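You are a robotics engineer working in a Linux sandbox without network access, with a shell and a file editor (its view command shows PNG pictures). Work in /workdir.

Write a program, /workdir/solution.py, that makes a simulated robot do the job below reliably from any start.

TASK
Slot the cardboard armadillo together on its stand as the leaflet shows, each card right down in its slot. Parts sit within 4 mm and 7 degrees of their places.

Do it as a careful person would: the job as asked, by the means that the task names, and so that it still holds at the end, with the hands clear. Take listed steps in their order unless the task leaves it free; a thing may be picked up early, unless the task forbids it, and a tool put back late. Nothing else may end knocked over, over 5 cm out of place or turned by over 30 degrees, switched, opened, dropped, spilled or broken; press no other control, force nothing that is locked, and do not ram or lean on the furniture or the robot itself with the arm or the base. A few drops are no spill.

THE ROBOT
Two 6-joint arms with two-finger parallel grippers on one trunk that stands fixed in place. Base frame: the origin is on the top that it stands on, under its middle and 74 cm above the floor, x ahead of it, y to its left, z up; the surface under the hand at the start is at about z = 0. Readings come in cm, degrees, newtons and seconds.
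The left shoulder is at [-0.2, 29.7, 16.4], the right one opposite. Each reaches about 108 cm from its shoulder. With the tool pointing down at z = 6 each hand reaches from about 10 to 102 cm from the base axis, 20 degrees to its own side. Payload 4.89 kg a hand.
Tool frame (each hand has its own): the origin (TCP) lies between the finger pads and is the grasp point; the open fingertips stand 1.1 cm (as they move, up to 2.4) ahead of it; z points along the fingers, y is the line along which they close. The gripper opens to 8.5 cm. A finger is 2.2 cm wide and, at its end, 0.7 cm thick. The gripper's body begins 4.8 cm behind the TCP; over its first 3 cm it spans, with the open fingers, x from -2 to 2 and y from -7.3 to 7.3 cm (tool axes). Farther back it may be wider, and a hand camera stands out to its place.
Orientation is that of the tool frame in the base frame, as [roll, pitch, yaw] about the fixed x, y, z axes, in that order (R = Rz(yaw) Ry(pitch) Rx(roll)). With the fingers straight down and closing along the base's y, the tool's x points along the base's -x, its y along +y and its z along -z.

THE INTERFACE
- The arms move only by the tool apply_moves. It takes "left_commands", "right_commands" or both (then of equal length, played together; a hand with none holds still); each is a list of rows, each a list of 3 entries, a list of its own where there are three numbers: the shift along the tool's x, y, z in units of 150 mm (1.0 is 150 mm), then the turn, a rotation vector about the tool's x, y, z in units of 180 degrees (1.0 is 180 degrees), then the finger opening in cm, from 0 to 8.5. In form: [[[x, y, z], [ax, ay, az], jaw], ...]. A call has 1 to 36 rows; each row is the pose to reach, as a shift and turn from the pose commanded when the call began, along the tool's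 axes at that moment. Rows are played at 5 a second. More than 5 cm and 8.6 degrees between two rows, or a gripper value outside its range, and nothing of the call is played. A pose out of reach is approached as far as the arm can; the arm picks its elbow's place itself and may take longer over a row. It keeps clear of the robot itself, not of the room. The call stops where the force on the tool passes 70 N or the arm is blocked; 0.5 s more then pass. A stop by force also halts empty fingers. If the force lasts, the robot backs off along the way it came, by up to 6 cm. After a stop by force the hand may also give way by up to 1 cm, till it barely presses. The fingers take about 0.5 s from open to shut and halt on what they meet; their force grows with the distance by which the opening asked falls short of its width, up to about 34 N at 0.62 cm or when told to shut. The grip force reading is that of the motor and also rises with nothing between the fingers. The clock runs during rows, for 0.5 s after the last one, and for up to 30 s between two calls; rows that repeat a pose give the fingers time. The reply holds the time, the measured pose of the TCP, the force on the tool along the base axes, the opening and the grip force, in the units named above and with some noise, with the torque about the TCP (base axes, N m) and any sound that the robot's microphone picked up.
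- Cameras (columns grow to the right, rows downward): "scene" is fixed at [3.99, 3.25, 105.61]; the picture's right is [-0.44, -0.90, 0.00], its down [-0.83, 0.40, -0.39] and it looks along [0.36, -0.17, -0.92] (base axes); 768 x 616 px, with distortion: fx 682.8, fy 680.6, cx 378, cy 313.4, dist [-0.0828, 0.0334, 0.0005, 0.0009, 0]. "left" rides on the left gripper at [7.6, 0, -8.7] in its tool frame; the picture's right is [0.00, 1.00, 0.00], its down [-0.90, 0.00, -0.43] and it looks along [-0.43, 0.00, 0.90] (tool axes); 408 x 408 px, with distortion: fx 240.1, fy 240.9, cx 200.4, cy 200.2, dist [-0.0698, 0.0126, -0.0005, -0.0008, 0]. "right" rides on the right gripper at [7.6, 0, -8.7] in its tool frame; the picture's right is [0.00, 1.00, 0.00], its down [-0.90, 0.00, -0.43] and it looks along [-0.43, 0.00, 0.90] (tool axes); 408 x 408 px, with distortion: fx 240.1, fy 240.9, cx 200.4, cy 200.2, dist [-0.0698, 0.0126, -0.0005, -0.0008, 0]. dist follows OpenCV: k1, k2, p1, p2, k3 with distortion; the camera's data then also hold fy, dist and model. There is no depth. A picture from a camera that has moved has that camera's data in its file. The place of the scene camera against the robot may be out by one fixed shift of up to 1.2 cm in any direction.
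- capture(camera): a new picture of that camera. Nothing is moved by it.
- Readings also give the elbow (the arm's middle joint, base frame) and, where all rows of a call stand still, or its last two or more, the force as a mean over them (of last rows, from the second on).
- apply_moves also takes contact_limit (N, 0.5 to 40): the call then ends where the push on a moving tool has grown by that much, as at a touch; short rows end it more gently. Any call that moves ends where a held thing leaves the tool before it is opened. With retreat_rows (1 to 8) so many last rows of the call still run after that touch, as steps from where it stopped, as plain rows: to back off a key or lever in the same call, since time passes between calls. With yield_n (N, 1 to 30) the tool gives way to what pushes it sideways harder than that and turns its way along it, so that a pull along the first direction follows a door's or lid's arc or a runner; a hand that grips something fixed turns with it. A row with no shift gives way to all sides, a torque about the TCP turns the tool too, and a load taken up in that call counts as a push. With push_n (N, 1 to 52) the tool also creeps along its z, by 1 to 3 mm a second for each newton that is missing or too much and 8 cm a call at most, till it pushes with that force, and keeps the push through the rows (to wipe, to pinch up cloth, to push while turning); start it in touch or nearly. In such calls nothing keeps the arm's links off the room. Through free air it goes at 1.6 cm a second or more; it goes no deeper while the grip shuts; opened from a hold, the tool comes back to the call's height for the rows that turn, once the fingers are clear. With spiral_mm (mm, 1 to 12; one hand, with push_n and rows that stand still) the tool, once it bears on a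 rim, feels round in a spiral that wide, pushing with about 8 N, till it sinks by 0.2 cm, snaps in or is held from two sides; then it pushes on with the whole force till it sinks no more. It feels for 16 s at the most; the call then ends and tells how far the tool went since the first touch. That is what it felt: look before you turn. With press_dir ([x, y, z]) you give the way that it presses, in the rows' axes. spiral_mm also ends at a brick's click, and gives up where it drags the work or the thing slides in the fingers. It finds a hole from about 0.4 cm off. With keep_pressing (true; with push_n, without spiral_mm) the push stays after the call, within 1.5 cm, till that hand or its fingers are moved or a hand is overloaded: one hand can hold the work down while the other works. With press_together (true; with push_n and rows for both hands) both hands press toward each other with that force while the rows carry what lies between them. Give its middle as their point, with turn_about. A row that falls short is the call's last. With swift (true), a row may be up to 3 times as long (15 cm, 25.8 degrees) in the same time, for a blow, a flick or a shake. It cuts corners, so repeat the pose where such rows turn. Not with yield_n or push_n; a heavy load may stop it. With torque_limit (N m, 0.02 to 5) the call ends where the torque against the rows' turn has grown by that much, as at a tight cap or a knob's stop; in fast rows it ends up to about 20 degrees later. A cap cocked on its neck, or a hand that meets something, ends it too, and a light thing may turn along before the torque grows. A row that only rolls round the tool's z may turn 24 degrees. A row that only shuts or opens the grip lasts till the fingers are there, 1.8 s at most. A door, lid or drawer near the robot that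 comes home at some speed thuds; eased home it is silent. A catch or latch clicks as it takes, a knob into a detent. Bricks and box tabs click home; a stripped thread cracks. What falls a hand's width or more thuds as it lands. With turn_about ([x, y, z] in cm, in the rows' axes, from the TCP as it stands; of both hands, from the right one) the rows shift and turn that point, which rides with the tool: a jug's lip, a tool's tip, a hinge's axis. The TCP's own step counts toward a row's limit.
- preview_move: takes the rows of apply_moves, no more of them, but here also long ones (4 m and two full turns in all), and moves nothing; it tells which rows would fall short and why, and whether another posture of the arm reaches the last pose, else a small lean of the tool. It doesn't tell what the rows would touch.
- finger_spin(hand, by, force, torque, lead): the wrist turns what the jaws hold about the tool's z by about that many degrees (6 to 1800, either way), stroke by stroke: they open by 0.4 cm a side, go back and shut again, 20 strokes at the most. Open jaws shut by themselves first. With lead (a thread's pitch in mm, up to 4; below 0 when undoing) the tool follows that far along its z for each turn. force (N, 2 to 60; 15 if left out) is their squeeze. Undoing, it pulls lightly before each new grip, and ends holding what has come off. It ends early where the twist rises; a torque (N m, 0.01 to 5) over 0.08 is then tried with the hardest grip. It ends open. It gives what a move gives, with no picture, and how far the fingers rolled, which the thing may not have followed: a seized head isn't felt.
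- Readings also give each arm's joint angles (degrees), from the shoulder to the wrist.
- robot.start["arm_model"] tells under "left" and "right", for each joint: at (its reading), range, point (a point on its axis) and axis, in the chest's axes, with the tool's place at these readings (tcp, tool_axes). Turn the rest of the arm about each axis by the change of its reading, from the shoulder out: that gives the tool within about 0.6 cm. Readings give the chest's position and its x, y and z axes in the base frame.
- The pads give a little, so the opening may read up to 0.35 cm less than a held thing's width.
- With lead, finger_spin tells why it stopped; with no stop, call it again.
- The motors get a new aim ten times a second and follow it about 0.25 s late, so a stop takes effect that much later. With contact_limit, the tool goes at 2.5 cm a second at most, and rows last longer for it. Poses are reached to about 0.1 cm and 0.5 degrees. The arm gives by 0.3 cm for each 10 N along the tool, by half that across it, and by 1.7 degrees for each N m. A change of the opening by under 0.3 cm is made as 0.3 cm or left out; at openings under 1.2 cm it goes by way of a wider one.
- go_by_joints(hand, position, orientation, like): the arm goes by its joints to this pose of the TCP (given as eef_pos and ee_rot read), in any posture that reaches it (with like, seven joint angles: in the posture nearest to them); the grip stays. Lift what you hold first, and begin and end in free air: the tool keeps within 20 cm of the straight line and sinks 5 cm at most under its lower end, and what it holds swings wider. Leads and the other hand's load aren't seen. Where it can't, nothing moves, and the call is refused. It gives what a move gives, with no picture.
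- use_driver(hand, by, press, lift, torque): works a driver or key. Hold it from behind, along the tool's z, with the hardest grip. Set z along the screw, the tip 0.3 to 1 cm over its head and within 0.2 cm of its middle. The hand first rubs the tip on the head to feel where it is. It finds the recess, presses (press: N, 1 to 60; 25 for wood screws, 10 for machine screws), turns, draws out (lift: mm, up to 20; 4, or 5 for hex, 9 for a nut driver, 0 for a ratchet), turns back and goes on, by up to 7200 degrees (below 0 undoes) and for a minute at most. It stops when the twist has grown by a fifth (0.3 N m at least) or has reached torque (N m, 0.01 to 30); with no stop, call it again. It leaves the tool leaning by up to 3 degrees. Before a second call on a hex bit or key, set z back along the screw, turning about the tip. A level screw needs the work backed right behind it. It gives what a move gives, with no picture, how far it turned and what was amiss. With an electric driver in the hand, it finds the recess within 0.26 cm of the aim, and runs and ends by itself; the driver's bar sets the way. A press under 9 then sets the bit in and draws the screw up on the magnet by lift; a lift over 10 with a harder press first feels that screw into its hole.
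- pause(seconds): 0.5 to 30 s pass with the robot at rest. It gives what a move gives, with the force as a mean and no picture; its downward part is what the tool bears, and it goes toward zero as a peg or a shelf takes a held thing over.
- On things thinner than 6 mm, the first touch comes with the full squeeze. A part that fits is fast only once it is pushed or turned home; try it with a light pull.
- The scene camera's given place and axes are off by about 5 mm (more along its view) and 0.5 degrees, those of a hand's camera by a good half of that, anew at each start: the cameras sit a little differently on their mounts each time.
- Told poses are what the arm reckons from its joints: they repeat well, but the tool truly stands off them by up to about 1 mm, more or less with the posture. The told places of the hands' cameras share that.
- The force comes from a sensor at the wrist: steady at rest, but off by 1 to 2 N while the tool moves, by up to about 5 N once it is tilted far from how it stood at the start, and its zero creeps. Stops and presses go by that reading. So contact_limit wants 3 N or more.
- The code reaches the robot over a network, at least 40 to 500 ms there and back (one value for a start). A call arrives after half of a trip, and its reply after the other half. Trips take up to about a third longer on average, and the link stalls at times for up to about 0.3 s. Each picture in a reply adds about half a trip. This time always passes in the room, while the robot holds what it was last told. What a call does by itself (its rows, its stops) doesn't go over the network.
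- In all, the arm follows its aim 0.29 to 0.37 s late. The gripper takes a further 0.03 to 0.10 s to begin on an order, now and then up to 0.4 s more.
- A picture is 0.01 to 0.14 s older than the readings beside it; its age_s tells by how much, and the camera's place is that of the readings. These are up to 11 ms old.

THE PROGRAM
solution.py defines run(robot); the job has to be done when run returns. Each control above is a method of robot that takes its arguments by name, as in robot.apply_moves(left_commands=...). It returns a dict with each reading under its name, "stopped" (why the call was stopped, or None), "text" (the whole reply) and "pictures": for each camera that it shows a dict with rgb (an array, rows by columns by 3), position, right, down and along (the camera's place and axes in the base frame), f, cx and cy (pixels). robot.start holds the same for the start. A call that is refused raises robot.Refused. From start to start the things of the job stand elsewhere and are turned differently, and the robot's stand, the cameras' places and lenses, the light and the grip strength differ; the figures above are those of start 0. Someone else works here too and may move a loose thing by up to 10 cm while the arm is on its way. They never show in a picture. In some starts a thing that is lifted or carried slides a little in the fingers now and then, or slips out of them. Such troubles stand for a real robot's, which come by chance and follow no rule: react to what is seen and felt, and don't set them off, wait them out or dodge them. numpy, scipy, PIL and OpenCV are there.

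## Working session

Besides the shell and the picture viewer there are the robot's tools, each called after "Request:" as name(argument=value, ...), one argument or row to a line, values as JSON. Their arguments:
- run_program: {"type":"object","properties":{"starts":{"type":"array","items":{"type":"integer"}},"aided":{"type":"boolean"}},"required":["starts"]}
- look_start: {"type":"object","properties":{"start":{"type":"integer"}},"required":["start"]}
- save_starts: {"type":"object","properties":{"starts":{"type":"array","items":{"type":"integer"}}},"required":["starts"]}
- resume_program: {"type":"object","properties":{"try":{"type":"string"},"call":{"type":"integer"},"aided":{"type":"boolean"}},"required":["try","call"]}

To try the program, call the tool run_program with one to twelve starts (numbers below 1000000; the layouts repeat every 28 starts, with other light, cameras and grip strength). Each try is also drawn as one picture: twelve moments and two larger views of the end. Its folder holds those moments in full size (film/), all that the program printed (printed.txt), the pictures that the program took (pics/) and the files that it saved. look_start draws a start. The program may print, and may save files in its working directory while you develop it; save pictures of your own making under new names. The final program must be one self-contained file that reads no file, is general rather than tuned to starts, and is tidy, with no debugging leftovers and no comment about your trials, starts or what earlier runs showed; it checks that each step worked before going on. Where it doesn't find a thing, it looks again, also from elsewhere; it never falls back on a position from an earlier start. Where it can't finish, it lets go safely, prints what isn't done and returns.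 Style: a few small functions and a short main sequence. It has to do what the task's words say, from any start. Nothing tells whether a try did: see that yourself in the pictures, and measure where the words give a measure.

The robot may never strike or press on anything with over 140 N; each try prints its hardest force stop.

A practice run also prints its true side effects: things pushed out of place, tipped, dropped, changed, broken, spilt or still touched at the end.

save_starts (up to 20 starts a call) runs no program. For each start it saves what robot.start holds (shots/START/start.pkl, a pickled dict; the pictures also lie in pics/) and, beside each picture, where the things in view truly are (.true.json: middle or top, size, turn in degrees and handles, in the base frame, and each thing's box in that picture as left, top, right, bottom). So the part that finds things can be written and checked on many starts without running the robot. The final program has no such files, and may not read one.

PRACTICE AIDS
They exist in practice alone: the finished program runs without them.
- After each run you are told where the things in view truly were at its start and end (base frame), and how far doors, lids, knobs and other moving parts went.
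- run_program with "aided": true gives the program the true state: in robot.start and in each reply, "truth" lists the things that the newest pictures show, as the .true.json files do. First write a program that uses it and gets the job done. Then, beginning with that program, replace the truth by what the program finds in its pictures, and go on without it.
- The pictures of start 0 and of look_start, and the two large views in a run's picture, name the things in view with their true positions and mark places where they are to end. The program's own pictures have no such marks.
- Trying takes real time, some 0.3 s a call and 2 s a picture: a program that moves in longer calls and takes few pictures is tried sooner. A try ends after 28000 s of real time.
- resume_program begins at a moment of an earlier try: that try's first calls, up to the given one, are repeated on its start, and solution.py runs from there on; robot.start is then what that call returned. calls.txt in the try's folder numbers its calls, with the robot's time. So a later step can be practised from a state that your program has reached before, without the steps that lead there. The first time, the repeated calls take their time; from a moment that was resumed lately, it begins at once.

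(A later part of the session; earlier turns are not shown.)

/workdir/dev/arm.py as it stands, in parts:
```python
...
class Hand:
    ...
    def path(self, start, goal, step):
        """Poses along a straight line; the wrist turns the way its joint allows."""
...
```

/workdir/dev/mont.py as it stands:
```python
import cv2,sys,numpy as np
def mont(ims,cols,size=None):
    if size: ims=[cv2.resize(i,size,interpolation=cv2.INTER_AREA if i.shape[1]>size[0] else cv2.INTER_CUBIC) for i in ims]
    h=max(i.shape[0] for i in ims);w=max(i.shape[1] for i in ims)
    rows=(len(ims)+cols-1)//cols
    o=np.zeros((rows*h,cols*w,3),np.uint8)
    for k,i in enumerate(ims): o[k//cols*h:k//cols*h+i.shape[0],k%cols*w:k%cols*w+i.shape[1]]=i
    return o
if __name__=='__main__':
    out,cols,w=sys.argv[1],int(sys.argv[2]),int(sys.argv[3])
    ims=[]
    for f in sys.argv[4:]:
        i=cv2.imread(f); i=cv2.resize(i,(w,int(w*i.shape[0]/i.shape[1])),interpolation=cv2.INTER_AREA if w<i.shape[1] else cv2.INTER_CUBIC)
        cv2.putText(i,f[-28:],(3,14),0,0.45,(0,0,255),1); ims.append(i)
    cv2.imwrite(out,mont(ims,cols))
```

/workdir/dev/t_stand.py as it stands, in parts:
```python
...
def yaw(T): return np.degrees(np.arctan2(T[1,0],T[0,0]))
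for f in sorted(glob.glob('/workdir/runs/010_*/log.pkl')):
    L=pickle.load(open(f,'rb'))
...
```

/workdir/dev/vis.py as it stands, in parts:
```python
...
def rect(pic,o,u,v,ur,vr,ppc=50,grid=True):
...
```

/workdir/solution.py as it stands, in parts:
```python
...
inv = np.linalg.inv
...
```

Request:
run_program(
  starts=[1],
  aided=true,
)

```text
start 1: the program ran to its end; ended at 24 s after 14 calls; force stops 0; side effects: none; picture: runs/011_start1/film.png
truly, at the start (base frame, cm): slotted stand middle [35.3, 0.9, 1.2], turned 4.0 degrees; leg card middle [44.0, 25.0, 4.0], turned -90.0 degrees; leg card middle [44.0, 19.5, 4.0], turned -90.0 degrees; small gold band middle [46.7, -20.6, 3.7], turned -92.0 degrees; small silver band middle [32.5, -24.9, 4.4], turned -92.0 degrees; large gold band middle [46.3, -30.2, 4.8], turned -92.0 degrees; large silver band middle [32.3, -29.7, 5.0], turned -92.0 degrees; large gold band middle [32.1, -34.5, 4.8], turned -92.0 degrees; small silver band middle [32.7, -20.1, 4.4], turned -92.0 degrees; small gold band middle [46.5, -25.4, 3.7], turned -92.0 degrees; ear card middle [32.0, 25.0, 3.9], turned -90.0 degrees; black tail ring middle [32.0, 19.5, 2.9], turned -90.0 degrees; long body card middle [37.9, 31.0, 4.3], turned -180.0 degrees; armadillo leaflet middle [66.2, -1.8, 13.3], turned -90.0 degrees; band board middle [39.4, -27.6, 1.0], turned -92.0 degrees; body board middle [38.0, 25.0, 1.0], turned -90.0 degrees
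truly, at the end (base frame, cm): slotted stand middle [35.3, 0.9, 1.2], turned 4.0 degrees; leg card middle [44.0, 25.0, 4.0], turned -90.0 degrees; leg card middle [44.0, 19.5, 4.0], turned -90.0 degrees; small gold band middle [46.7, -20.6, 3.7], turned -92.0 degrees; small silver band middle [32.5, -24.9, 4.4], turned -92.0 degrees; large gold band middle [46.3, -30.2, 4.8], turned -92.0 degrees; large silver band middle [32.3, -29.7, 5.0], turned -92.0 degrees; large gold band middle [32.1, -34.5, 4.8], turned -92.0 degrees; small silver band middle [32.7, -20.1, 4.4], turned -92.0 degrees; small gold band middle [46.5, -25.4, 3.7], turned -92.0 degrees; ear card middle [32.0, 25.0, 3.9], turned -90.0 degrees; black tail ring middle [32.0, 19.5, 2.9], turned -90.0 degrees; long body card middle [37.9, 31.0, 4.3], turned -180.0 degrees; body board middle [38.0, 25.0, 1.0], turned -90.0 degrees; armadillo leaflet middle [66.2, -1.8, 13.3], turned -90.0 degrees; band board middle [39.4, -27.6, 1.0], turned -92.0 degrees
f the arm reaches the last pose)", 'truth': [{'name': 'slotted stand', 'centre': [35.3, 0.9, 1.2], 'size': [19.0, 11.0, 2.4], 'yaw': 4.0, 'tilt': 0, 'foot_top_z': [0.0, 2.4]}, {'name': 'leg card', 'centre': [44.0, 25.0, 4.0], 'size': [0.5, 5.8, 6.8], 'yaw': -90.0, 'tilt': 0, 'foot_top_z': [0.6, 7.4]}, {'name': 'leg card', 'centre': [44.0, 19.5, 4.0], 'size': [0.5, 5.8, 6.8], 'yaw': -90.0, 'tilt': 0, 'foot_top_z': [0.6, 7.4]}, {'name': 'small gold band', 'centre': [46.7, -20.6, 3.7], 'size': [0.5, 6.2, 6.2], 'yaw': -92.0, 'tilt': 0, 'foot_top_z': [0.6, 6.8]}, {'name': 'small silver band', 'centre': [32.5, -24.9, 4.4], 'size': [0.5, 7.8, 7.5], 'yaw': -92.0, 'tilt': 0, 'foot_top_z': [0.6, 8.1]}, {'name': 'large gold band', 'centre': [46.3, -30.2, 4.8], 'size':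 [0.5, 9.2, 8.3], 'yaw': -92.0, 'tilt': 0, 'foot_top_z': [0.6, 8.9]}, {'name': 'large silver band', 'centre': [32.3, -29.7, 5.0], 'size': [0.5, 10.4, 8.7], 'yaw': -92.0, 'tilt': 0, 'foot_top_z': [0.6, 9.3]}, {'name': 'large gold band', 'centre': [32.1, -34.5, 4.8], 'size': [0.5, 9.2, 8.3], 'yaw': -92.0, 'tilt': 0, 'foot_top_z': [0.6, 8.9]}, {'name': 'small silver band', 'centre': [32.7, -20.1, 4.4], 'size': [0.5, 7.8, 7.5], 'yaw': -92.0, 'tilt': 0, 'foot_top_z': [0.6, 8.1]}, {'name': 'small gold band', 'centre': [46.5, -25.4, 3.7], 'size': [0.5, 6.2, 6.2], 'yaw': -92.0, 'tilt': 0, 'foot_top_z': [0.6, 6.8]}, {'name': 'ear card', 'centre': [32.0, 25.0, 3.9], 'size': [0.5, 4.8, 6.6], 'yaw': -90.0, 'tilt': 0, 'foot_top_z': [0.6, 7.2]}, {'name': 'black tail ring', 'centre': [32.0, 19.5, 2.9], 'size': [0.5, 4.4, 4.6], 'yaw': -90.0, 'tilt': 0, 'foot_top_z': [0.6, 5.2]}, {'name': 'long body card', 'centre': [37.9, 31.0, 4.3], 'size': [29.8, 0.5, 7.4], 'yaw': -180.0, 'tilt': 0, 'foot_top_z': [0.6, 8.0]}, {'name': 'body board', 'centre': [38.0, 25.0, 1.0], 'size': [18.0, 31.0, 2.0], 'yaw': -90.0, 'tilt': 0, 'foot_top_z': [0.0, 2.0]}, {'name': 'band board', 'centre': [39.4, -27.6, 1.0], 'size': [20.0, 28.0, 2.0], 'yaw': -92.0, 'tilt': 0, 'foot_top_z': [0.0, 2.0]}, {'name': 'armadillo leaflet', 'centre': [66.2, -1.8, 13.3], 'size': [42.0, 19.3, 26.5], 'yaw': -90.0, 'tilt': 0, 'foot_top_z': [0.0, 26.5]}], 'pictures': {}}
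time: 21.0
left_eef_pos: [36.04, 4.07, 27.0]
left_ee_rot: [-179.8, -0.3, 89.7]
left_contact_force: [-0.5, 0.6, 0.3]
left_torque: [-0.08, -0.08, -0.02]
left_gripper_width: 0.6
left_grasp_force: 0.0
left_joint angles: [35.6, -2.4, 0.0, 103.6, 100.9, 90.2, -54.7]
left_elbow: [4.09, 42.52, 58.9]
right_e
```

```bash
cd /workdir && sed -e "s/'truth': .*'pictures'/'pictures'/" runs/011_start1/printed.txt | cut -c1-700 | head -4; ls runs/011_start1/pics; python3 - <<'E'
import sys,cv2,numpy as np,json,glob
sys.path.insert(0,'dev')
from mont import mont
from vis import rect
ims=[]
for f in sorted(glob.glob('runs/011_start1/pics/0*right.png'))[1:]:
    j=json.load(open(f[:-3]+'json')); 
    pic={k:(np.array(v) if isinstance(v,list) else v) for k,v in j.items()}; pic['rgb']=cv2.imread(f)[...,::-1]
    ims.append(rect(pic,(36.04,4.07,27-2.4),(1,0,0),(0,0,1),(-7,7),(-1,12),38))
print(j)
cv2.imwrite('view/a.png',mont(ims,3))
E
```

```text
{'stopped': None, 'text': 'every row is in reach', 'every row is in reach': '', 'pictures': {}}
{'stopped': None, 'text': "right hand would fall short: row 1 (row 1: the arm would meet the robot's body; short by 6.2 cm and 0.0 degrees; no clear posture reaches the last pose from here; it does with the tool turned by [-21.0, 21.0, 0.0] degrees about the base axes)", 'right hand would fall short': "row 1 (row 1: the arm would meet the robot's body; short by 6.2 cm and 0.0 degrees; no clear posture reaches the last pose from here; it does with the tool turned by [-21.0, 21.0, 0.0] degrees about the base axes)", 'pictures': {}}
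{'stopped': None, 'text': "right hand would fall short: row 1, 2 (row 1: the arm would meet the robot's body; short by 2.3 cm and 0.0 degrees; another posture of the arm reaches the last pose)", 'right hand would fall short': "row 1, 2 (row 1: the arm would meet the robot's body; short by 2.3 cm and 0.0 degrees; another posture of the arm reaches the last pose)", 'pictures': {}}
time: 21.0
000_left.json
000_left.png
000_right.json
000_right.png
000_scene.json
000_scene.png
013_right.json
013_right.png
016_right.json
016_right.png
018_right.json
018_right.png
{'position': [35.96, -15.73, 29.35], 'right': [-1.0, 0.0055, -0.0006], 'down': [0.0004, 0.1671, 0.986], 'along': [0.0056, 0.9859, -0.1671], 'f': 240.1, 'cx': 200.4, 'cy': 200.2, 'fy': 240.9, 'dist': [-0.0698, 0.0126, -0.0005, -0.0008, 0], 'model': 'radial', 'age_s': 0.107}
```

View /workdir/view/a.png

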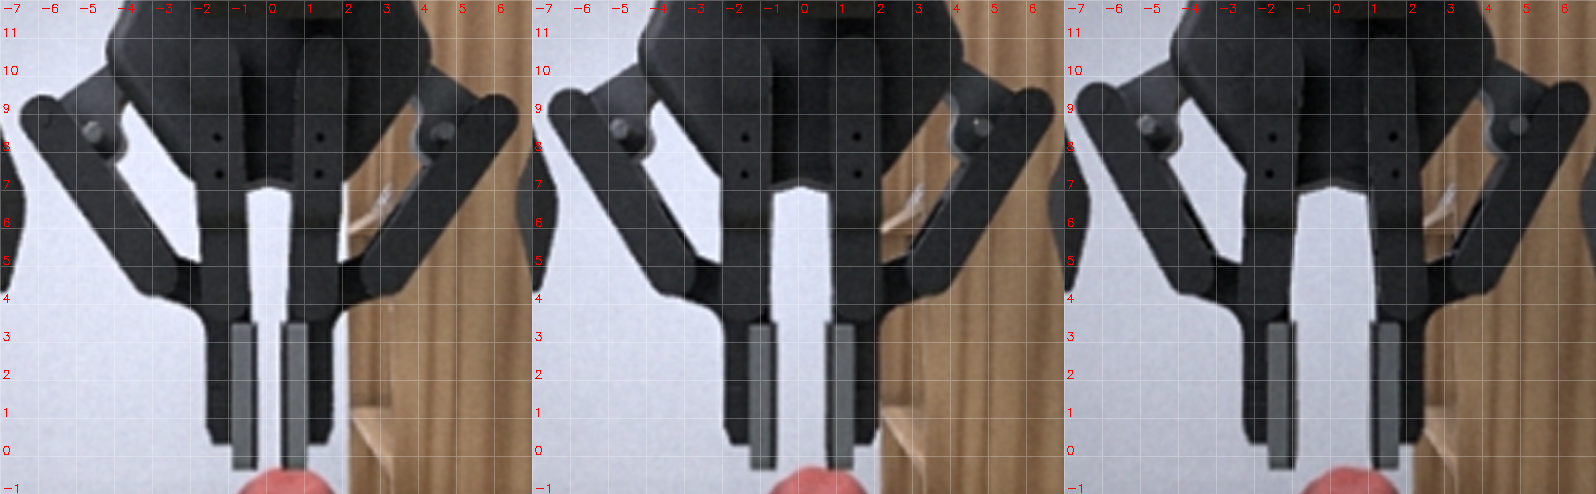

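```bash
cd /workdir && cat > dev/main.py <<'E'
"""Slots the cardboard armadillo together. Lengths are in cm, angles in degrees, poses are 4x4 matrices."""
import copy
from collections import namedtuple

import cv2
import numpy as np
from numpy.linalg import inv, norm
from scipy.optimize import least_squares
from scipy.spatial.transform import Rotation as Rot


class Failed(Exception):
    pass


# ---------------------------------------------------------------- geometry

def frame(at=(0, 0, 0), turn=(0, 0, 0)):
    pose = np.eye(4)
    pose[:3, :3] = Rot.from_rotvec(np.array(turn, float), degrees=True).as_matrix()
    pose[:3, 3] = at
    return pose


def place(pose, points):
    return points @ pose[:3, :3].T + pose[:3, 3]


def moved(pose, dofs, amounts):
    full = np.zeros(6)
    full[list(dofs)] = amounts
    return pose @ frame(full[:3], full[3:])


def raised(pose, by):
    return frame((0, 0, by)) @ pose


def at_height(pose, z):
    return raised(pose, z - pose[2, 3])


def upright(at, yaw=0.0, lean=0.0, roll=0.0):
    """Tool pose pointing down; its camera looks toward yaw, and the fingers tip that way by lean."""
    return frame(at, (0, 0, yaw)) @ frame(turn=(roll, 0, 0)) @ frame(turn=(0, 180 - lean, 0))


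def heading(pose, centre=0.0):
    return (np.degrees(np.arctan2(-pose[0, 1], pose[1, 1])) - centre + 180) % 360 - 180 + centre


HALF_TURN = frame(turn=(0, 0, 180))
FLAT, IN_PLANE = (0, 1, 5), (0, 2, 4)


# ---------------------------------------------------------------- the kit

class Shape:
    """A flat outline with a thickness, kept as points with outward normals."""

    def __init__(self, corners, axes, thickness, step, holes=()):
        plane = np.eye(3)[list(axes)]
        self.half = np.cross(*plane) * thickness / 2
        points, normals, rims = [], [], []
        for k, ring in enumerate(map(np.array, (corners, *holes))):
            for a, b in zip(ring, np.roll(ring, -1, 0)):
                n = round(norm(b - a) / step)
                points += [(a + (i + 0.5) / n * (b - a)) @ plane for i in range(n)]
                normals += [np.array([b[1] - a[1], a[0] - b[0]]) @ plane / norm(b - a)] * n
                rims += [k > 0] * n
        self.points, self.normals, self.rims = map(np.array, (points, normals, rims))

    def part(self, keep):
        part = copy.copy(self)
        part.points, part.normals, part.rims = self.points[keep], self.normals[keep], self.rims[keep]
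        return part

    def outline(self, pose, eye):
        """The silhouette as seen from eye: of each edge the near or the far rim."""
        sight = place(inv(pose), eye) - self.points
        wall_seen = ((sight * self.normals).sum(1) > 0) & ~self.rims
        return self.points + self.half * (np.sign(sight @ self.half) * np.where(wall_seen, -1, 1))[:, None]


def box(w, h, x=0.0, y=0.0):
    return [(x - w / 2, y - h / 2), (x + w / 2, y - h / 2), (x + w / 2, y + h / 2), (x - w / 2, y + h / 2)]


def mirrored(right):
    return Shape(right + [(-u, z) for u, z in right[::-1]], (0, 2), 0.5, 0.25)


def slotted(slot, flank):
    return mirrored([(0.3, slot), (0.3, 0)] + flank)


def dome(width, height, slot):
    arc = [(width / 2 * np.cos(a), 1.2 + (height - 1.2) * np.sin(a)) for a in np.radians(np.arange(0, 90, 11))]
    return slotted(slot, [(width / 2 - 0.28, 0)] + arc)


def notch(s, right, floor, left):
    return [(s + 0.45, right), (s + 0.3, right - 0.4), (s + 0.3, floor), (s - 0.3, floor), (s - 0.3, left - 0.4), (s - 0.45, left)]


STAND = Shape(box(19, 11), (0, 1), 2.4, 0.5, [box(0.6, 6, x)[::-1] for x in (-3.9, 3.9)])
BOARDS = {'body': Shape(box(31, 18), (0, 1), 0.6, 1.0), 'band': Shape(box(28, 20), (0, 1), 0.6, 1.0)}
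LEG = mirrored([(0.0, 2.9), (0.8, 2.55), (1.2, 1.8), (1.2, 0), (2.9, 0), (2.9, 3.9), (2.4, 6), (1.6, 6.8), (0.3, 6.8), (0.3, 5)])
BODY = Shape([(-14.9, 0.1), (-11, 0.7), (-8.4, 0), (-4.2, 0), (-4.2, 1.4), (-3.6, 1.4), (-3.6, 0), (3.6, 0), (3.6, 1.4), (4.2, 1.4),
              (4.2, 0), (8.8, 0), (11.1, 1.1), (14.4, 0.75), (14.8, 1.15), (12.6, 2.9), *notch(10.4, 4.0, 2.7, 4.2), (9.5, 4.3),
              *notch(7.8, 5.25, 3.7, 5.7), (6.3, 6.2), *notch(5.2, 6.4, 4.8, 6.7), *notch(2.6, 7.05, 5.4, 7.2), *notch(0, 7.35, 5.6, 7.35),
              *notch(-2.6, 7.2, 5.4, 7.05), *notch(-5.2, 6.7, 4.8, 6.4), (-6.3, 6.2), *notch(-7.8, 5.7, 3.7, 5.25), (-8.5, 5.0),
              (-9.4, 3.7), *notch(-10.4, 3.55, 2.1, 3.25), (-13.2, 1.9)], (0, 2), 0.5, 0.25)
LARGE_SILVER, LARGE_GOLD = dome(10.4, 8.7, 5.2), dome(9.2, 8.3, 4.8)
SMALL_SILVER, SMALL_GOLD = dome(7.8, 7.5, 4.0), dome(6.2, 6.2, 2.7)
TAIL = slotted(1.45, [(1.1, 0), (1.85, 0.9), (2.2, 2.1), (1.9, 3.4), (1.1, 4.2), (0.1, 4.6)])
EARS = slotted(1.45, [(1.5, 0), (1.95, 1.35), (1.75, 3.2), (2.4, 4.75), (2.2, 6.55), (1.1, 5.35), (0.1, 4.5)])
PADS = Shape(box(2.2, 3.6, 0, 0.6), (0, 2), 1.9, 0.15)
PADS = PADS.part(PADS.points[:, 2] > -1.1)
TIP = 2.4

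# holder: place on its board; bite: where the fingertips sit on the card; s, z: its foot's place along and over the stand
Card = namedtuple('Card', 'name shape board holder bite s z')


def steps(head_left):
    """The cards in the leaflet's order; s counts toward the head."""
    left = 1 if head_left else -1
    return [Card('first leg card', LEG, 'body', (6, -5.5), (0, 4.4), 3.9, 1.0),
            Card('second leg card', LEG, 'body', (6, 0), (0, 4.4), -3.9, 1.0),
            Card('body card', BODY, 'body', (0, 6), (0, 4.8), 0, 4.6),
            Card('large silver band', LARGE_SILVER, 'band', (-7, -2.4), (1.8, 6.0), 0, 5.0),
            Card('first large gold band', LARGE_GOLD, 'band', (7, -2.4), (1.8, 5.7), 2.6, 5.2),
            Card('second large gold band', LARGE_GOLD, 'band', (-7, -7.2), (1.8, 5.7), -2.6, 5.2),
            Card('first small silver band', SMALL_SILVER, 'band', (-7, 7.2), (1.8, 5.0), 5.2 * left, 5.4),
            Card('second small silver band', SMALL_SILVER, 'band', (-7, 2.4), (1.8, 5.0), -5.2 * left, 5.4),
            Card('first small gold band', SMALL_GOLD, 'band', (7, 7.2), (1.8, 4.0), 7.8 * left, 5.6),
            Card('second small gold band', SMALL_GOLD, 'band', (7, 2.4), (1.8, 4.0), -7.8 * left, 5.6),
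            Card('tail ring', TAIL, 'body', (-6, -5.5), (1.7, 2.9), -10.4, 5.25),
            Card('ear card', EARS, 'body', (-6, 0), (1.7, 3.0), 10.4, 5.85)]


# ---------------------------------------------------------------- seeing

class View:
    """A picture with its camera, and masks of the colours that matter."""

    def __init__(self, pic, fix):
        self.pic = pic
        axes = Rot.from_matrix(np.column_stack([pic['right'], pic['down'], pic['along']]))
        self.told = frame(pic['position'], axes.as_rotvec(degrees=True))
        self.pose = self.told @ fix
        self.rgb = cv2.GaussianBlur(pic['rgb'].astype(np.float32), (0, 0), 0.7)
        tint = np.log((self.rgb[..., ::2] + 12) / (self.rgb[..., 1:2] + 12))
        green = (tint[..., 0] < -0.15) & (tint[..., 1] < 0.08)
        tint -= np.median(tint[green], 0) if green.mean() > 0.02 else (-0.39, -0.09)
        self.mat = np.float32(norm(tint, axis=2) < 0.16)
        self.blue = np.float32(norm(tint - (0.15, 0.36), axis=2) < 0.16)
        self.warm = np.float32(tint[..., 0] > 0.27)
        self.ground = np.maximum(self.mat, self.blue)

    def project(self, points, camera=None):
        q = place(inv(self.pose if camera is None else camera), points)
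        x, y = np.moveaxis(np.clip(q[..., :2] / np.maximum(q[..., 2:], 1e-3), -1.5, 1.5), -1, 0)
        k1, k2, p1, p2, k3 = self.pic['dist']
        r = x * x + y * y
        g = 1 + r * (k1 + r * (k2 + r * k3))
        return np.stack([self.pic['f'] * (x * g + 2 * p1 * x * y + p2 * (r + 2 * x * x)) + self.pic['cx'],
                         self.pic['fy'] * (y * g + 2 * p2 * x * y + p1 * (r + 2 * y * y)) + self.pic['cy']], -1)


def sample(image, pixels):
    return cv2.remap(image, pixels.astype(np.float32), None, cv2.INTER_LINEAR,
                     borderMode=cv2.BORDER_CONSTANT, borderValue=(np.nan,) * 4)


def search(view, shape, pose, masks, dofs, span, step, swing, tick):
    """The pose on a grid that best has masks[0] inside the outline and masks[1] outside."""
    shifts = np.arange(-round(span / step), round(span / step) + 1) * step
    grid = np.zeros((len(shifts) ** 2, 3))
    grid[:, dofs[:2]] = np.dstack(np.meshgrid(shifts, shifts)).reshape(-1, 2)
    grid = grid[np.argsort(norm(grid, axis=1))]
    every = max(1, len(shape.points) // 70)
    best = -1, pose
    for angle in sorted(np.arange(-round(swing / tick), round(swing / tick) + 1) * tick, key=abs):
        turn = frame(turn=np.eye(3)[dofs[2] - 3] * angle)
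        points = shape.outline(pose @ turn, view.pose[:3, 3])
        inner, outer = (sample(mask, view.project(place(pose, place(turn, (points + shape.normals * d)[::every]) + grid[:, None])))
                        for mask, d in zip(masks, (-step, step)))
        score = np.nan_to_num(inner * outer).mean(1)
        if score.max() > best[0]:
            best = score.max(), pose @ frame(grid[score.argmax()]) @ turn
    return best


def match(view, shape, pose, reach):
    """Outline points, the strongest edge within reach pixels of each, its direction and its weight."""
    points = shape.outline(pose, view.pose[:3, 3])
    pixels = view.project(place(pose, points))
    ahead, out = (view.project(place(pose, points + d * 0.01)) - pixels for d in (np.cross(shape.normals, shape.half), shape.normals))
    normals = ahead[:, ::-1] * (1, -1) / (norm(ahead, axis=1)[:, None] + 1e-12)
    normals *= np.sign((normals * out).sum(1))[:, None]
    offsets = np.arange(-reach - 1, reach + 1.1, 0.5)
    profile = sample(view.rgb, pixels[:, None] + offsets[:, None] * normals[:, None])
    slope = np.nan_to_num(norm(profile[:, 2:] - profile[:, :-2], axis=2))
    before, here, after = slope[:, :-2], slope[:, 1:-1], slope[:, 2:]
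    peaks = here * ((here >= before) & (here > after)) / (1 + (offsets[2:-2] / reach) ** 2)
    i = np.flatnonzero(peaks.max(1) > 4)
    k = peaks.argmax(1)[i]
    offset = offsets[2:-2][k] + 0.25 * (after[i, k] - before[i, k]) / (2 * here[i, k] - before[i, k] - after[i, k])
    return points[i], pixels[i] + offset[:, None] * normals[i], normals[i], np.minimum(here[i, k] / 20, 1)


def misses(view, found, pose, camera=None):
    points, pixels, normals, _ = found
    return ((pixels - view.project(place(pose, points), camera)) * normals).sum(1)


def refine(view, shape, pose, dofs, reaches=(5, 3, 2)):
    """Fits the outline to the picture's edges; gives the pose and the share of the outline that is matched."""
    for reach in reaches:
        found = match(view, shape, pose, reach)
        fit = least_squares(lambda x: np.r_[misses(view, found, moved(pose, dofs, x)) * found[3], x * 0.3],
                            np.zeros(len(dofs)), loss='cauchy', f_scale=reach / 5)
        pose = moved(pose, dofs, fit.x)
    return pose, (np.abs(misses(view, found, pose)) < 1).sum() / len(shape.points)


def locate(view, shape, guess, inside, span, swing):
    """Pose of a thing that lies flat on the mat, or None."""
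    masks = getattr(view, inside), view.mat
    _, pose = search(view, shape, guess, masks, FLAT, span, 1.0, swing, 6)
    score, pose = search(view, shape, pose, masks, FLAT, 1.5, 0.3, 6, 1.5)
    pose, share = refine(view, shape, pose, FLAT)
    return pose if score > 0.3 and share > 0.4 else None


def calibrate(views, stand):
    """The camera's true place on its hand and the stand's pose, from several views of the stand."""
    poses = [locate(view, STAND, stand, 'warm', 2, 6) for view in views]
    if any(pose is None for pose in poses):
        return None
    x = np.zeros(10)
    for scale in (1.5, 0.6, 0.35):
        found = [match(view, STAND, pose, 2) for view, pose in zip(views, poses)]

        def residuals(x):
            fix, pose = frame(x[:3], x[3:6]), moved(stand, FLAT, x[6:9])
            return np.concatenate([(misses(v, f, pose, v.told @ fix) - x[9]) * f[3] for v, f in zip(views, found)] + [x[:6] * 0.5])

        fit = least_squares(residuals, x, loss='cauchy', f_scale=scale)
        x, poses = fit.x, [moved(stand, FLAT, fit.x[6:9])] * len(views)
        for view in views:
            view.pose = view.told @ frame(x[:3], x[3:6])
    print('cal', x.round(2), np.median(np.abs(fit.fun)).round(2))
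    return frame(x[:3], x[3:6]), poses[0]


# ---------------------------------------------------------------- moving

class Hand:
    reading = None

    def __init__(self, robot, name, side):
        self.robot, self.name, self.side = robot, name, side
        self.jaw, self.fix, self.centre = 8.5, np.eye(4), -35 * side
        self.home = upright((42, 44 * side, 34))

    def read(self, what):
        return Hand.reading[f'{self.name}_{what}']

    @property
    def pose(self):
        return frame(self.read('eef_pos'), Rot.from_euler('xyz', self.read('ee_rot'), degrees=True).as_rotvec(degrees=True))

    def twist(self, pose):
        return abs(heading(pose, self.centre) - self.centre)

    def path(self, start, goal, step):
        """Poses along a straight line; the wrist turns the way round that its joint allows."""
        yaws = [heading(pose, self.centre) for pose in (start, goal)]
        tilts = [frame(turn=(0, 0, -yaw)) @ pose for yaw, pose in zip(yaws, (start, goal))]
        tilt = Rot.from_matrix((inv(tilts[0]) @ tilts[1])[:3, :3]).as_rotvec(degrees=True)
        shift, yaw = goal[:3, 3] - start[:3, 3], yaws[1] - yaws[0]
        n = int(max(norm(shift) / step, (abs(yaw) + norm(tilt)) / 8)) + 1
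        return [frame(shift * t) @ start @ frame(turn=start[2, :3] * yaw * t) @ frame(turn=tilt * t) for t in np.arange(1, n + 1) / n]

    def rows(self, poses):
        steps = [inv(self.pose) @ pose for pose in poses]
        return {self.name + '_commands': [[(s[:3, 3] / 15).tolist(), (Rot.from_matrix(s[:3, :3]).as_rotvec() / np.pi).tolist(), self.jaw]
                                          for s in steps]}

    def reaches(self, *poses):
        return 'fall short' not in self.robot.preview_move(**self.rows(poses))['text']

    def move(self, *goals, step=4.0, **limits):
        """Goes through the poses; False if a touch ended it."""
        poses = [self.pose]
        for goal in goals:
            poses += self.path(poses[-1], goal, step)
        poses = poses[1:] + poses[-1:]
        for k in range(0, len(poses), 36):
            Hand.reading = self.robot.apply_moves(**self.rows(poses[k:k + 36]), **limits)
            if Hand.reading['stopped']:
                return False
        if norm(self.pose[:3, 3] - goals[-1][:3, 3]) > 0.5 and not limits:
            print('SHORT', self.name, goals[-1][:3, 3].round(1), Hand.reading['text'][:200] if 'reach' in Hand.reading['text'] else '')
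        return True

    def settle(self, goal):
        for _ in range(4):
            self.move(goal)
            if norm(self.pose[:3, 3] - goal[:3, 3]) < 0.02:
                break

    def grip(self, opening):
        self.jaw = opening
        Hand.reading = self.robot.apply_moves(**{self.name + '_commands': [[[0, 0, 0], [0, 0, 0], opening]] * 3})

    def holds(self):
        return 0.3 < self.read('gripper_width') < 0.8

    def go_home(self):
        self.move(at_height(self.pose, max(self.pose[2, 3], 27)), self.home)

    def look(self):
        return View(self.robot.capture(camera=self.name)['pictures'][self.name], self.fix)


# ---------------------------------------------------------------- the job

class Job:
    def __init__(self, robot):
        Hand.reading = robot.start
        self.left, self.right = self.hands = Hand(robot, 'left', 1), Hand(robot, 'right', -1)
        self.stand = self.body = None
        self.boards = {}

    def other(self, hand):
        return self.right if hand is self.left else self.left

    def survey(self):
        for hand in self.hands:
            hand.move(at_height(hand.pose, 35), upright((33, (16, -26)[hand.side < 0], 35)))
        for hand, name, y in ((self.left, 'body', 20), (self.right, 'band', -32)):
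            view = hand.look()
            self.boards[name] = locate(view, BOARDS[name], frame((33, y, 0.3)), 'blue', 20, 36)
            stand = locate(view, STAND, frame((35, -6, 1.2)), 'warm', 24, 90)
            self.stand = stand if stand is not None else self.stand
        for hand in self.hands:
            self.other(hand).go_home()
            views = []
            for yaw, z in ((0, 25), (-110, 25), (-110, 14), (-20, 14), (70, 14), (130, 14), (70, 25)):
                hand.move(upright((*self.stand[:2, 3], z), hand.centre + yaw))
                views.append(hand.look())
            hand.fix, self.stand = calibrate(views, self.stand)
        self.right.go_home()

    def pick(self, hand, card):
        hand.jaw = 2.0
        board = self.boards[card.board]
        for _ in range(3):
            hand.move(upright(place(board, np.array([card.holder[0] + 2, card.holder[1], 25])), heading(board)))
            board, before = locate(hand.look(), BOARDS[card.board], board, 'blue', 12, 18), board
            if norm((board - before)[:3, 3]) < 2:
                break
        self.boards[card.board] = board
        rest = board @ frame((*card.holder, 0.3))
        for lean in (0, -15, -25, -35):
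            grasp = rest @ upright((card.bite[0], 0, card.bite[1]), 0, lean) @ frame((0, 0, -TIP))
            if hand.reaches(raised(grasp, 8), grasp):
                break
        hand.move(raised(grasp, 5))
        hand.move(grasp, contact_limit=8)
        hand.grip(0)
        held = inv(hand.pose) @ rest
        print(card.name, hand.name, 'lean', lean, 'w', hand.read('gripper_width'))
        hand.move(raised(grasp, 3), step=1.0)
        hand.move(at_height(grasp, 27))
        return held

    def inspect(self, hand, card, held):
        """The card's pose in the hand, as the other hand's camera sees it beside the finger pads."""
        eye = self.other(hand)
        hand.move(upright((38, 21 * hand.side, 27), -35 * hand.side, 0, -28 * hand.side))
        middle = place(hand.pose @ held, card.shape.points.mean(0))
        eye.jaw = 8.5
        eye.move(upright(middle, 55 * hand.side, 27) @ frame((1.0, 0, -9.4)))
        view = eye.look()
        eye.move(eye.home)
        tool, pads = refine(view, PADS, hand.pose, (0, 2), (3, 2))
        masks = 1 - view.ground, view.ground
        score, pose = search(view, card.shape, tool @ held, masks, IN_PLANE, 1.5, 0.2, 15, 2)
        pose, share = refine(view, card.shape, pose, IN_PLANE, (4, 2))
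        d = inv(held) @ inv(tool) @ pose
        print('  held pads %.2f' % pads, (inv(hand.pose) @ tool)[[0, 2], 3].round(2), 'score %.2f share %.2f' % (score, share), d[[0, 2], 3].round(2), round(np.degrees(d[0, 2]), 1))
        return inv(tool) @ pose

    def seats(self, card):
        if card.shape in (LEG, BODY):
            seat = self.stand @ frame((card.s, 0, card.z - 1.2), (0, 0, 90 * (card.shape is LEG)))
        else:
            seat = self.body @ frame((card.s, 0, card.z - 4.6), (0, 0, 90))
        return seat, seat @ HALF_TURN

    def sight(self, hand, card, s):
        view = hand.look()
        if self.body is None:
            self.stand = locate(view, STAND, self.stand, 'warm', 12, 30)
        else:
            part = BODY.part(BODY.points[:, 0] * np.sign(s) >= abs(card.s) - 2)
            score, pose = search(view, part, self.body, (1 - view.ground, view.ground), FLAT, 0.6, 0.15, 2, 1)
            pose, share = refine(view, part, self.body, FLAT)
            d = inv(self.body) @ pose
            print('  body', hand.name, 'score %.2f share %.2f' % (score, share), place(d, np.array([s, 0, 0])).round(2), round(heading(d), 2))
            self.body = pose

    def hold_body(self, hand, card):
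        s = -12.9 * np.sign(card.s)

        def grasp():
            end = self.body @ frame((s, 0, 0.2), (0, 0, 180 * (s < 0)))
            inward = end @ upright((0, 0, 0), 0, -18) @ frame((0, 0, -TIP))
            return inward if hand.twist(inward) < 125 else end @ upright((0, 0, TIP), 180)
        hand.jaw = 2.0
        hand.move(at_height(grasp(), 27), raised(grasp(), 9))
        self.sight(hand, card, s)
        hand.settle(raised(grasp(), 3.5))
        hand.move(grasp(), contact_limit=6)
        hand.grip(0)
        print('  hold', hand.name, hand.read('gripper_width'), hand.read('contact_force'), round(heading(hand.pose)))

    def insert(self, hand, card, held):
        k = int(np.argmin([hand.twist(seat @ inv(held)) for seat in self.seats(card)]))
        drop = 8.5 if card.shape is LEG else 6 if card.shape is BODY else 15 - card.z

        def goal():
            return self.seats(card)[k] @ inv(held)
        hand.move(at_height(goal(), 27), raised(goal(), drop))
        self.sight(hand, card, card.s)
        entry = 1.8 if card.shape is LEG else 3.6 if card.shape is BODY else {0: 7.3, 2.6: 7, 5.2: 6.2, 7.8: 5, 10.4: 3.5}[abs(card.s)]
        hand.settle(raised(goal(), entry))
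        f0 = np.array(hand.read('contact_force'))
        hand.move(raised(goal(), -0.4), step=0.25, contact_limit=6)
        d = inv(self.seats(card)[k]) @ hand.pose @ held
        print('  seat', d[:3, 3].round(2), 'F', (hand.read('contact_force') - f0).round(1), bool(Hand.reading['stopped']))
        if d[2, 3] > 0.3:
            raise Failed(card.name)
        if card.shape is BODY:
            self.body = self.seats(card)[k]
        hand.grip(1.3)
        hand.move(raised(hand.pose, 4), step=1.5)
        hand.move(at_height(hand.pose, 24))

    def fit(self, card):
        if self.body is None:
            hand = self.left
        elif abs(card.s) < 3.9:
            hand = self.right
        else:
            hand = self.left if card.s * self.body[1, 0] > 0 else self.right
        helper = self.other(hand) if abs(card.s) > 4 else None
        held = self.inspect(hand, card, self.pick(hand, card))
        if helper:
            self.hold_body(helper, card)
        self.insert(hand, card, held)
        hand.look()
        if helper:
            helper.grip(2.0)
        hand.go_home()
        if helper:
            helper.go_home()


def run(robot):
    job = Job(robot)
    try:
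        job.survey()
        for card in steps(True)[:3]:
            job.fit(card)
        for card in steps(job.body[1, 0] > 0)[3:]:
            job.fit(card)
    except Failed as trouble:
        print('not done:', trouble)
E
cat > dev/hook.py <<'E'


# ======== development hook (not part of the solution)
import pickle as _pk, traceback as _tb, builtins as _bi, sys as _sys
_LOG = []
_out = open('out.txt', 'w')
def print(*a, **k):
    _bi.print(*a, file=_out, flush=True); _LOG.append(('print', ' '.join(map(str, a))))
class _Tap:
    def __init__(s, r): s._r = r; s.start = r.start; s.Refused = r.Refused; _LOG.append(('start', r.start))
    def __getattr__(s, n):
        f = getattr(s._r, n)
        def g(**k):
            r = f(**k); fr = _sys._getframe(1); st = []
            while fr and len(st) < 7: st.append(fr.f_code.co_name); fr = fr.f_back
            _LOG.append(('call', n, k, r, st))
            if r.get('stopped') and 'contact_limit' not in k: print('   STOP', r['stopped'][:200])
            if n == 'apply_moves':
                extra = [l for l in r['text'].split('\n') if any(w in l for w in ('sound', 'reach', 'heard', 'left the', 'slip'))]
                if extra: print('   NOTE', st[1:3], extra[0][:220])
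            return r
        return g
def _wrap(name):
    f = globals()[name]
    def g(view, shape, pose, *a, **k):
        r = f(view, shape, pose, *a, **k)
        _LOG.append(('fit', name, _sys._getframe(1).f_code.co_name, view.pic, view.pose, (shape.points, shape.normals, shape.rims, shape.half), pose, r))
        return r
    globals()[name] = g
_wrap('refine')
_run = run
def run(robot):
    try: _run(_Tap(robot))
    except Exception: print(_tb.format_exc()[-1500:]); _bi.print('CRASH')
    finally: _pk.dump(_LOG, open('log.pkl', 'wb'))
E
cat > dev/mk.sh <<'E'
#!/bin/sh
cd /workdir; cat dev/main.py dev/hook.py > solution.py; python3 -c "import ast;ast.parse(open('solution.py').read())"
E
chmod +x dev/mk.sh; dev/mk.sh; cd dev && python3 -c "import main; print(len(main.BODY.points), len(main.LEG.points), len(main.TAIL.points))"
```

```text
390 126 69/workdir/dev/main.py:69: RuntimeWarning: invalid value encountered in divide
  normals += [np.array([b[1] - a[1], a[0] - b[0]]) @ plane / norm(b - a)] * n
```

Request:
run_program(
  starts=[2],
  aided=true,
)

```text
start 2: the program ran to its end; ended at 30 s after 19 calls; force stops 0; side effects: none; picture: runs/012_start2/film.png
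truly, at the start (base frame, cm): slotted stand middle [35.4, -4.9, 1.2], turned -53.0 degrees; leg card middle [43.9, 17.7, 4.0], turned -94.0 degrees; leg card middle [43.6, 12.2, 4.0], turned -94.0 degrees; small gold band middle [44.2, -28.0, 3.7], turned -91.0 degrees; small silver band middle [30.1, -32.6, 4.4], turned -91.0 degrees; large gold band middle [44.0, -37.6, 4.8], turned -91.0 degrees; large silver band middle [30.0, -37.4, 5.0], turned -91.0 degrees; large gold band middle [29.9, -42.2, 4.8], turned -91.0 degrees; small silver band middle [30.2, -27.8, 4.4], turned -91.0 degrees; small gold band middle [44.1, -32.8, 3.7], turned -91.0 degrees; ear card middle [32.0, 18.5, 3.9], turned -94.0 degrees; black tail ring middle [31.6, 13.0, 2.9], turned -94.0 degrees; long body card middle [38.3, 24.1, 4.3], turned 176.0 degrees; armadillo leaflet middle [66.0, -7.0, 13.3], turned -90.0 degrees; band board middle [37.0, -35.1, 1.0], turned -91.0 degrees; body board middle [38.0, 18.1, 1.0], turned -94.0 degrees
truly, at the end (base frame, cm): slotted stand middle [35.4, -4.9, 1.2], turned -53.0 degrees; leg card middle [43.9, 17.7, 4.0], turned -94.0 degrees; leg card middle [43.6, 12.2, 4.0], turned -94.0 degrees; small gold band middle [44.2, -28.0, 3.7], turned -91.0 degrees; small silver band middle [30.1, -32.6, 4.4], turned -91.0 degrees; large gold band middle [44.0, -37.6, 4.8], turned -91.0 degrees; large silver band middle [30.0, -37.4, 5.0], turned -91.0 degrees; large gold band middle [29.9, -42.2, 4.8], turned -91.0 degrees; small silver band middle [30.2, -27.8, 4.4], turned -91.0 degrees; small gold band middle [44.1, -32.8, 3.7], turned -91.0 degrees; ear card middle [32.0, 18.5, 3.9], turned -94.0 degrees; black tail ring middle [31.6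, 13.0, 2.9], turned -94.0 degrees; long body card middle [38.3, 24.1, 4.3], turned 176.0 degrees; body board middle [38.0, 18.1, 1.0], turned -94.0 degrees; armadillo leaflet middle [66.0, -7.0, 13.3], turned -90.0 degrees; band board middle [37.0, -35.1, 1.0], turned -91.0 degrees
solution.py:69: RuntimeWarning: invalid value encountered in divide
  normals += [np.array([b[1] - a[1], a[0] - b[0]]) @ plane / norm(b - a)] * n
CRASH
```

```bash
cd /workdir && cat runs/012_start2/out.txt; tail -3 runs/012_start2/calls.txt | cut -c1-300
```

```text
Traceback (most recent call last):
  File "solution.py", line 517, in run
    try: _run(_Tap(robot))
         ~~~~^^^^^^^^^^^^^
  File "solution.py", line 478, in run
    job.survey()
    ~~~~~~~~~~^^
  File "solution.py", line 356, in survey
    hand.fix, self.stand = calibrate(views, self.stand)
    ^^^^^^^^^^^^^^^^^^^^
TypeError: cannot unpack non-iterable NoneType object

17 27.0 s capture
18 29.6 s apply_moves
19 29.7 s capture
```

```bash
cd /workdir && cat > dev/show.py <<'E'
"""show.py RUN list | RUN idx... [-z zoom] : overlays of logged fits"""
import sys,pickle,glob,warnings
warnings.simplefilter('ignore')
sys.path.insert(0,'/workdir/dev')
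from main import *
from mont import mont
np.set_printoptions(precision=2,suppress=True,linewidth=200)
def load(run): return pickle.load(open(glob.glob(f'/workdir/runs/{run}*')[0]+'/log.pkl','rb'))
def fits(L): return [e for e in L if e[0]=='fit']
def mkview(e):
    v=View(e[3],np.eye(4)); v.pose=e[4]; return v
def mkshape(e):
    s=copy.copy(STAND); s.points,s.normals,s.rims,s.half=e[5]; return s
def overlay(v,sh,poses,size=500,crop=True,label=''):
    im=np.ascontiguousarray(v.pic['rgb'][...,::-1])
    px=[v.project(place(p,sh.outline(p,v.pose[:3,3]))) for p in poses]
    lo,hi=px[-1].min(0)-20,px[-1].max(0)+20
    lo=np.clip(lo,0,407);hi=np.clip(hi,0,407); c=(lo+hi)/2; w=max((hi-lo).max(),60)
    if not crop: c=np.array([203.5,203.5]); w=408
    k=size/w; M=np.array([[k,0,size/2-k*c[0]],[0,k,size/2-k*c[1]]])
    im=cv2.warpAffine(im,M,(size,size),flags=cv2.INTER_CUBIC)
    for q,col in zip(px[::-1],((0,0,255),(255,255,0))):
        for p in q@M[:,:2].T+M[:,2]:
            if np.abs(p).max()<5000: cv2.circle(im,(int(p[0]*8),int(p[1]*8)),8 if col[2] else 4,col,-1,cv2.LINE_AA,3)
    cv2.putText(im,label,(3,14),0,0.5,(255,255,255),1); return im
if __name__=='__main__':
    F=fits(load(sys.argv[1])); a=sys.argv[2:]
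    if a[0]=='list':
        print(' '.join('%d:%s/%d=%.2f'%(i,e[2][:4],len(e[5][0]),e[7][1]) for i,e in enumerate(F)))
    else:
        crop='full' not in a; a=[int(x) for x in a if x!='full']
        ims=[overlay(mkview(F[i]),mkshape(F[i]),[F[i][6],F[i][7][0]],400 if len(a)>6 else 520,crop,'%d %s %.2f'%(i,F[i][2],F[i][7][1])) for i in a]
        cv2.imwrite('/workdir/view/a.png',mont(ims,4 if len(a)>6 else 3))
E
python3 dev/show.py 012 list; python3 dev/show.py 012 4 5 6 7 8 9 10 full
```

```text
0:loca/98=1.00 1:loca/172=1.00 2:loca/96=0.59 3:loca/172=0.95 4:loca/172=0.80 5:loca/172=0.82 6:loca/172=0.59 7:loca/172=0.41 8:loca/172=0.62 9:loca/172=0.36 10:loca/172=0.84
```

View /workdir/view/a.png

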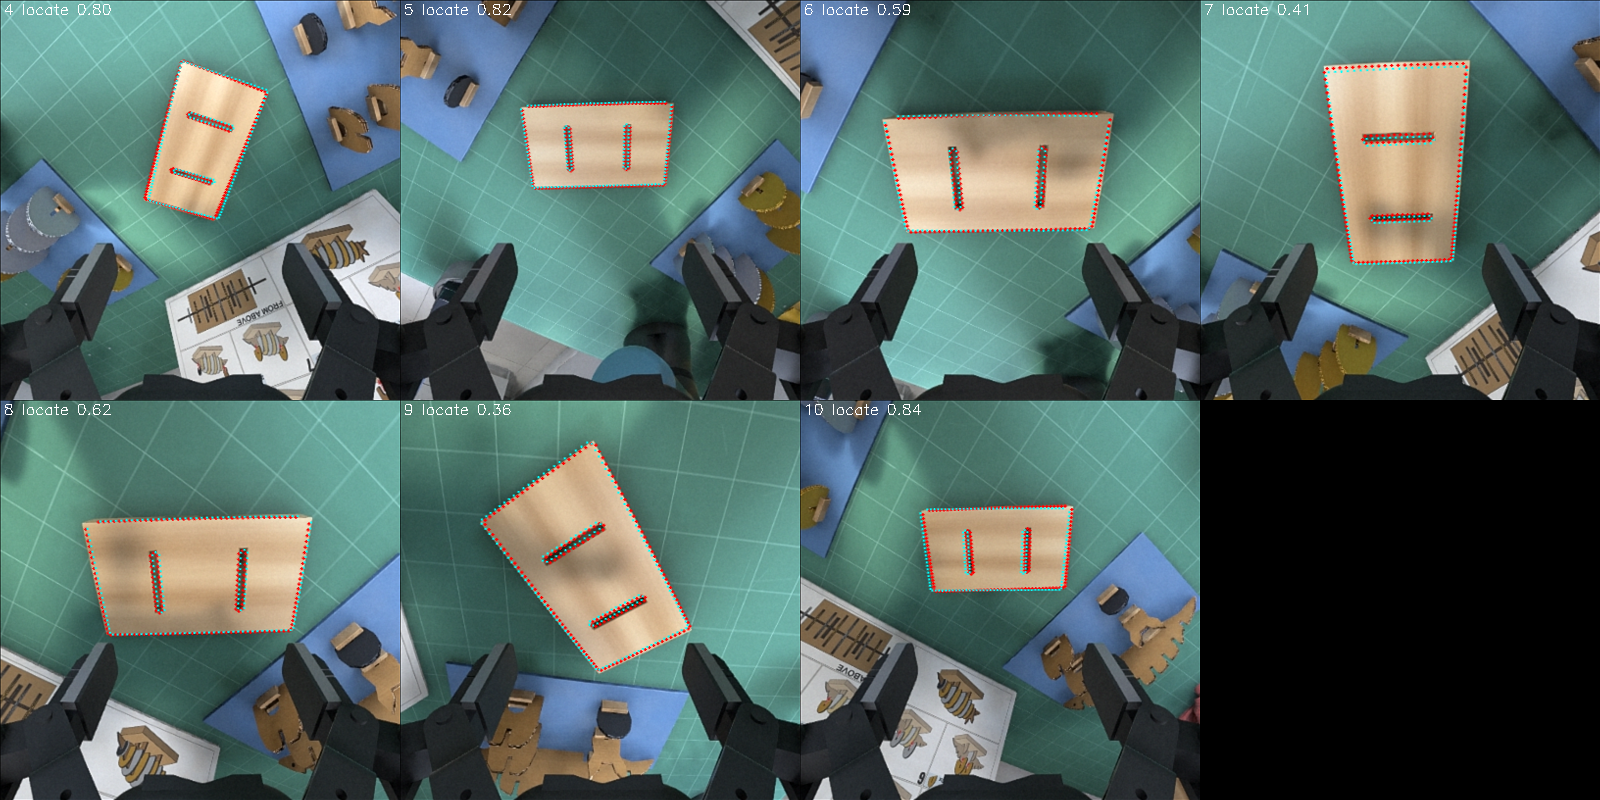

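```bash
cd /workdir && python3 - <<'E'
s=open('dev/main.py').read()
s=s.replace('''    poses = [locate(view, STAND, stand, 'warm', 2, 6) for view in views]
    if any(pose is None for pose in poses):
        return None
''','''    poses = [search(view, STAND, stand, (view.warm, view.mat), FLAT, 2, 0.3, 3, 1.5)[1] for view in views]
    poses = [refine(view, STAND, pose, range(6))[0] for view, pose in zip(views, poses)]
''')
s=s.replace("(0.0, 2.9), (0.8","(0.05, 2.9), (0.8")
open('dev/main.py','w').write(s)
E
dev/mk.sh
```

```text
(no output)
```

Request:
run_program(
  starts=[2],
  aided=true,
)

```text
start 2: the program ran to its end; ended at 92 s after 54 calls; force stops 0; side effects: ar legs1 is still touched; picture: runs/013_start2/film.png
truly, at the start (base frame, cm): slotted stand middle [35.4, -4.9, 1.2], turned -53.0 degrees; leg card middle [43.9, 17.7, 4.0], turned -94.0 degrees; leg card middle [43.6, 12.2, 4.0], turned -94.0 degrees; small gold band middle [44.2, -28.0, 3.7], turned -91.0 degrees; small silver band middle [30.1, -32.6, 4.4], turned -91.0 degrees; large gold band middle [44.0, -37.6, 4.8], turned -91.0 degrees; large silver band middle [30.0, -37.4, 5.0], turned -91.0 degrees; large gold band middle [29.9, -42.2, 4.8], turned -91.0 degrees; small silver band middle [30.2, -27.8, 4.4], turned -91.0 degrees; small gold band middle [44.1, -32.8, 3.7], turned -91.0 degrees; ear card middle [32.0, 18.5, 3.9], turned -94.0 degrees; black tail ring middle [31.6, 13.0, 2.9], turned -94.0 degrees; long body card middle [38.3, 24.1, 4.3], turned 176.0 degrees; armadillo leaflet middle [66.0, -7.0, 13.3], turned -90.0 degrees; band board middle [37.0, -35.1, 1.0], turned -91.0 degrees; body board middle [38.0, 18.1, 1.0], turned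 -94.0 degrees
truly, at the end (base frame, cm): slotted stand middle [35.4, -4.9, 1.2], turned -53.0 degrees; leg card middle [44.1, 17.9, 4.0], turned -95.0 degrees; leg card middle [38.0, -7.9, 5.8], turned -57.0 degrees; small gold band middle [44.2, -28.0, 3.7], turned -91.0 degrees; small silver band middle [30.1, -32.6, 4.4], turned -91.0 degrees; large gold band middle [44.0, -37.6, 4.8], turned -91.0 degrees; large silver band middle [30.0, -37.4, 5.0], turned -91.0 degrees; large gold band middle [29.9, -42.2, 4.8], turned -91.0 degrees; small silver band middle [30.2, -27.8, 4.4], turned -91.0 degrees; small gold band middle [44.1, -32.8, 3.7], turned -91.0 degrees; ear card middle [32.1, 18.9, 3.9], turned -95.0 degrees; black tail ring middle [31.6, 13.5, 2.9], turned -95.0 degrees; long body card middle [38.5, 24.4, 4.3], turned 175.0 degrees; armadillo leaflet middle [66.0, -7.0, 13.3], turned -90.0 degrees; body board middle [38.1, 18.4, 1.0], turned -95.0 degrees; band board middle [37.0, -35.1, 1.0], turned -91.0 degrees
```

```bash
cd /workdir && cat runs/013_start2/out.txt
```

```text
cal [ 0.24 -0.29  0.4   0.12 -1.23  2.89  0.03  0.18 -3.38 -0.26] 0.18
cal [-0.08  0.04 -0.25 -0.05 -0.    0.25 -0.04  0.    3.12 -0.24] 0.17
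first leg card left lean 0 w 0.53
  held pads 0.92 [0.05 0.01] score 0.72 share 0.84 [0.23 0.1 ] 0.0
  seat [ 0.01 -0.01  1.46] F [-0.5 -0.3  0.4] True
not done: first leg card
```

```bash
cd /workdir && python3 - <<'E'
s=open('dev/main.py').read()
s=s.replace('''            for yaw, z in ((0, 25), (-110, 25), (-110, 14), (-20, 14), (70, 14), (130, 14), (70, 25)):
                hand.move(upright((*self.stand[:2, 3], z), hand.centre + yaw))
''','''            for yaw, z, aside in ((0, 24, 9), (0, 24, -9), (-120, 24, 0), (-120, 14, 0), (-30, 14, 0), (60, 14, 0), (130, 14, 0)):
                hand.move(upright((*self.stand[:2, 3], z), hand.centre + yaw) @ frame((0, aside, 0)))
''')
open('dev/main.py','w').write(s)
E
dev/mk.sh
```

```text
(no output)
```

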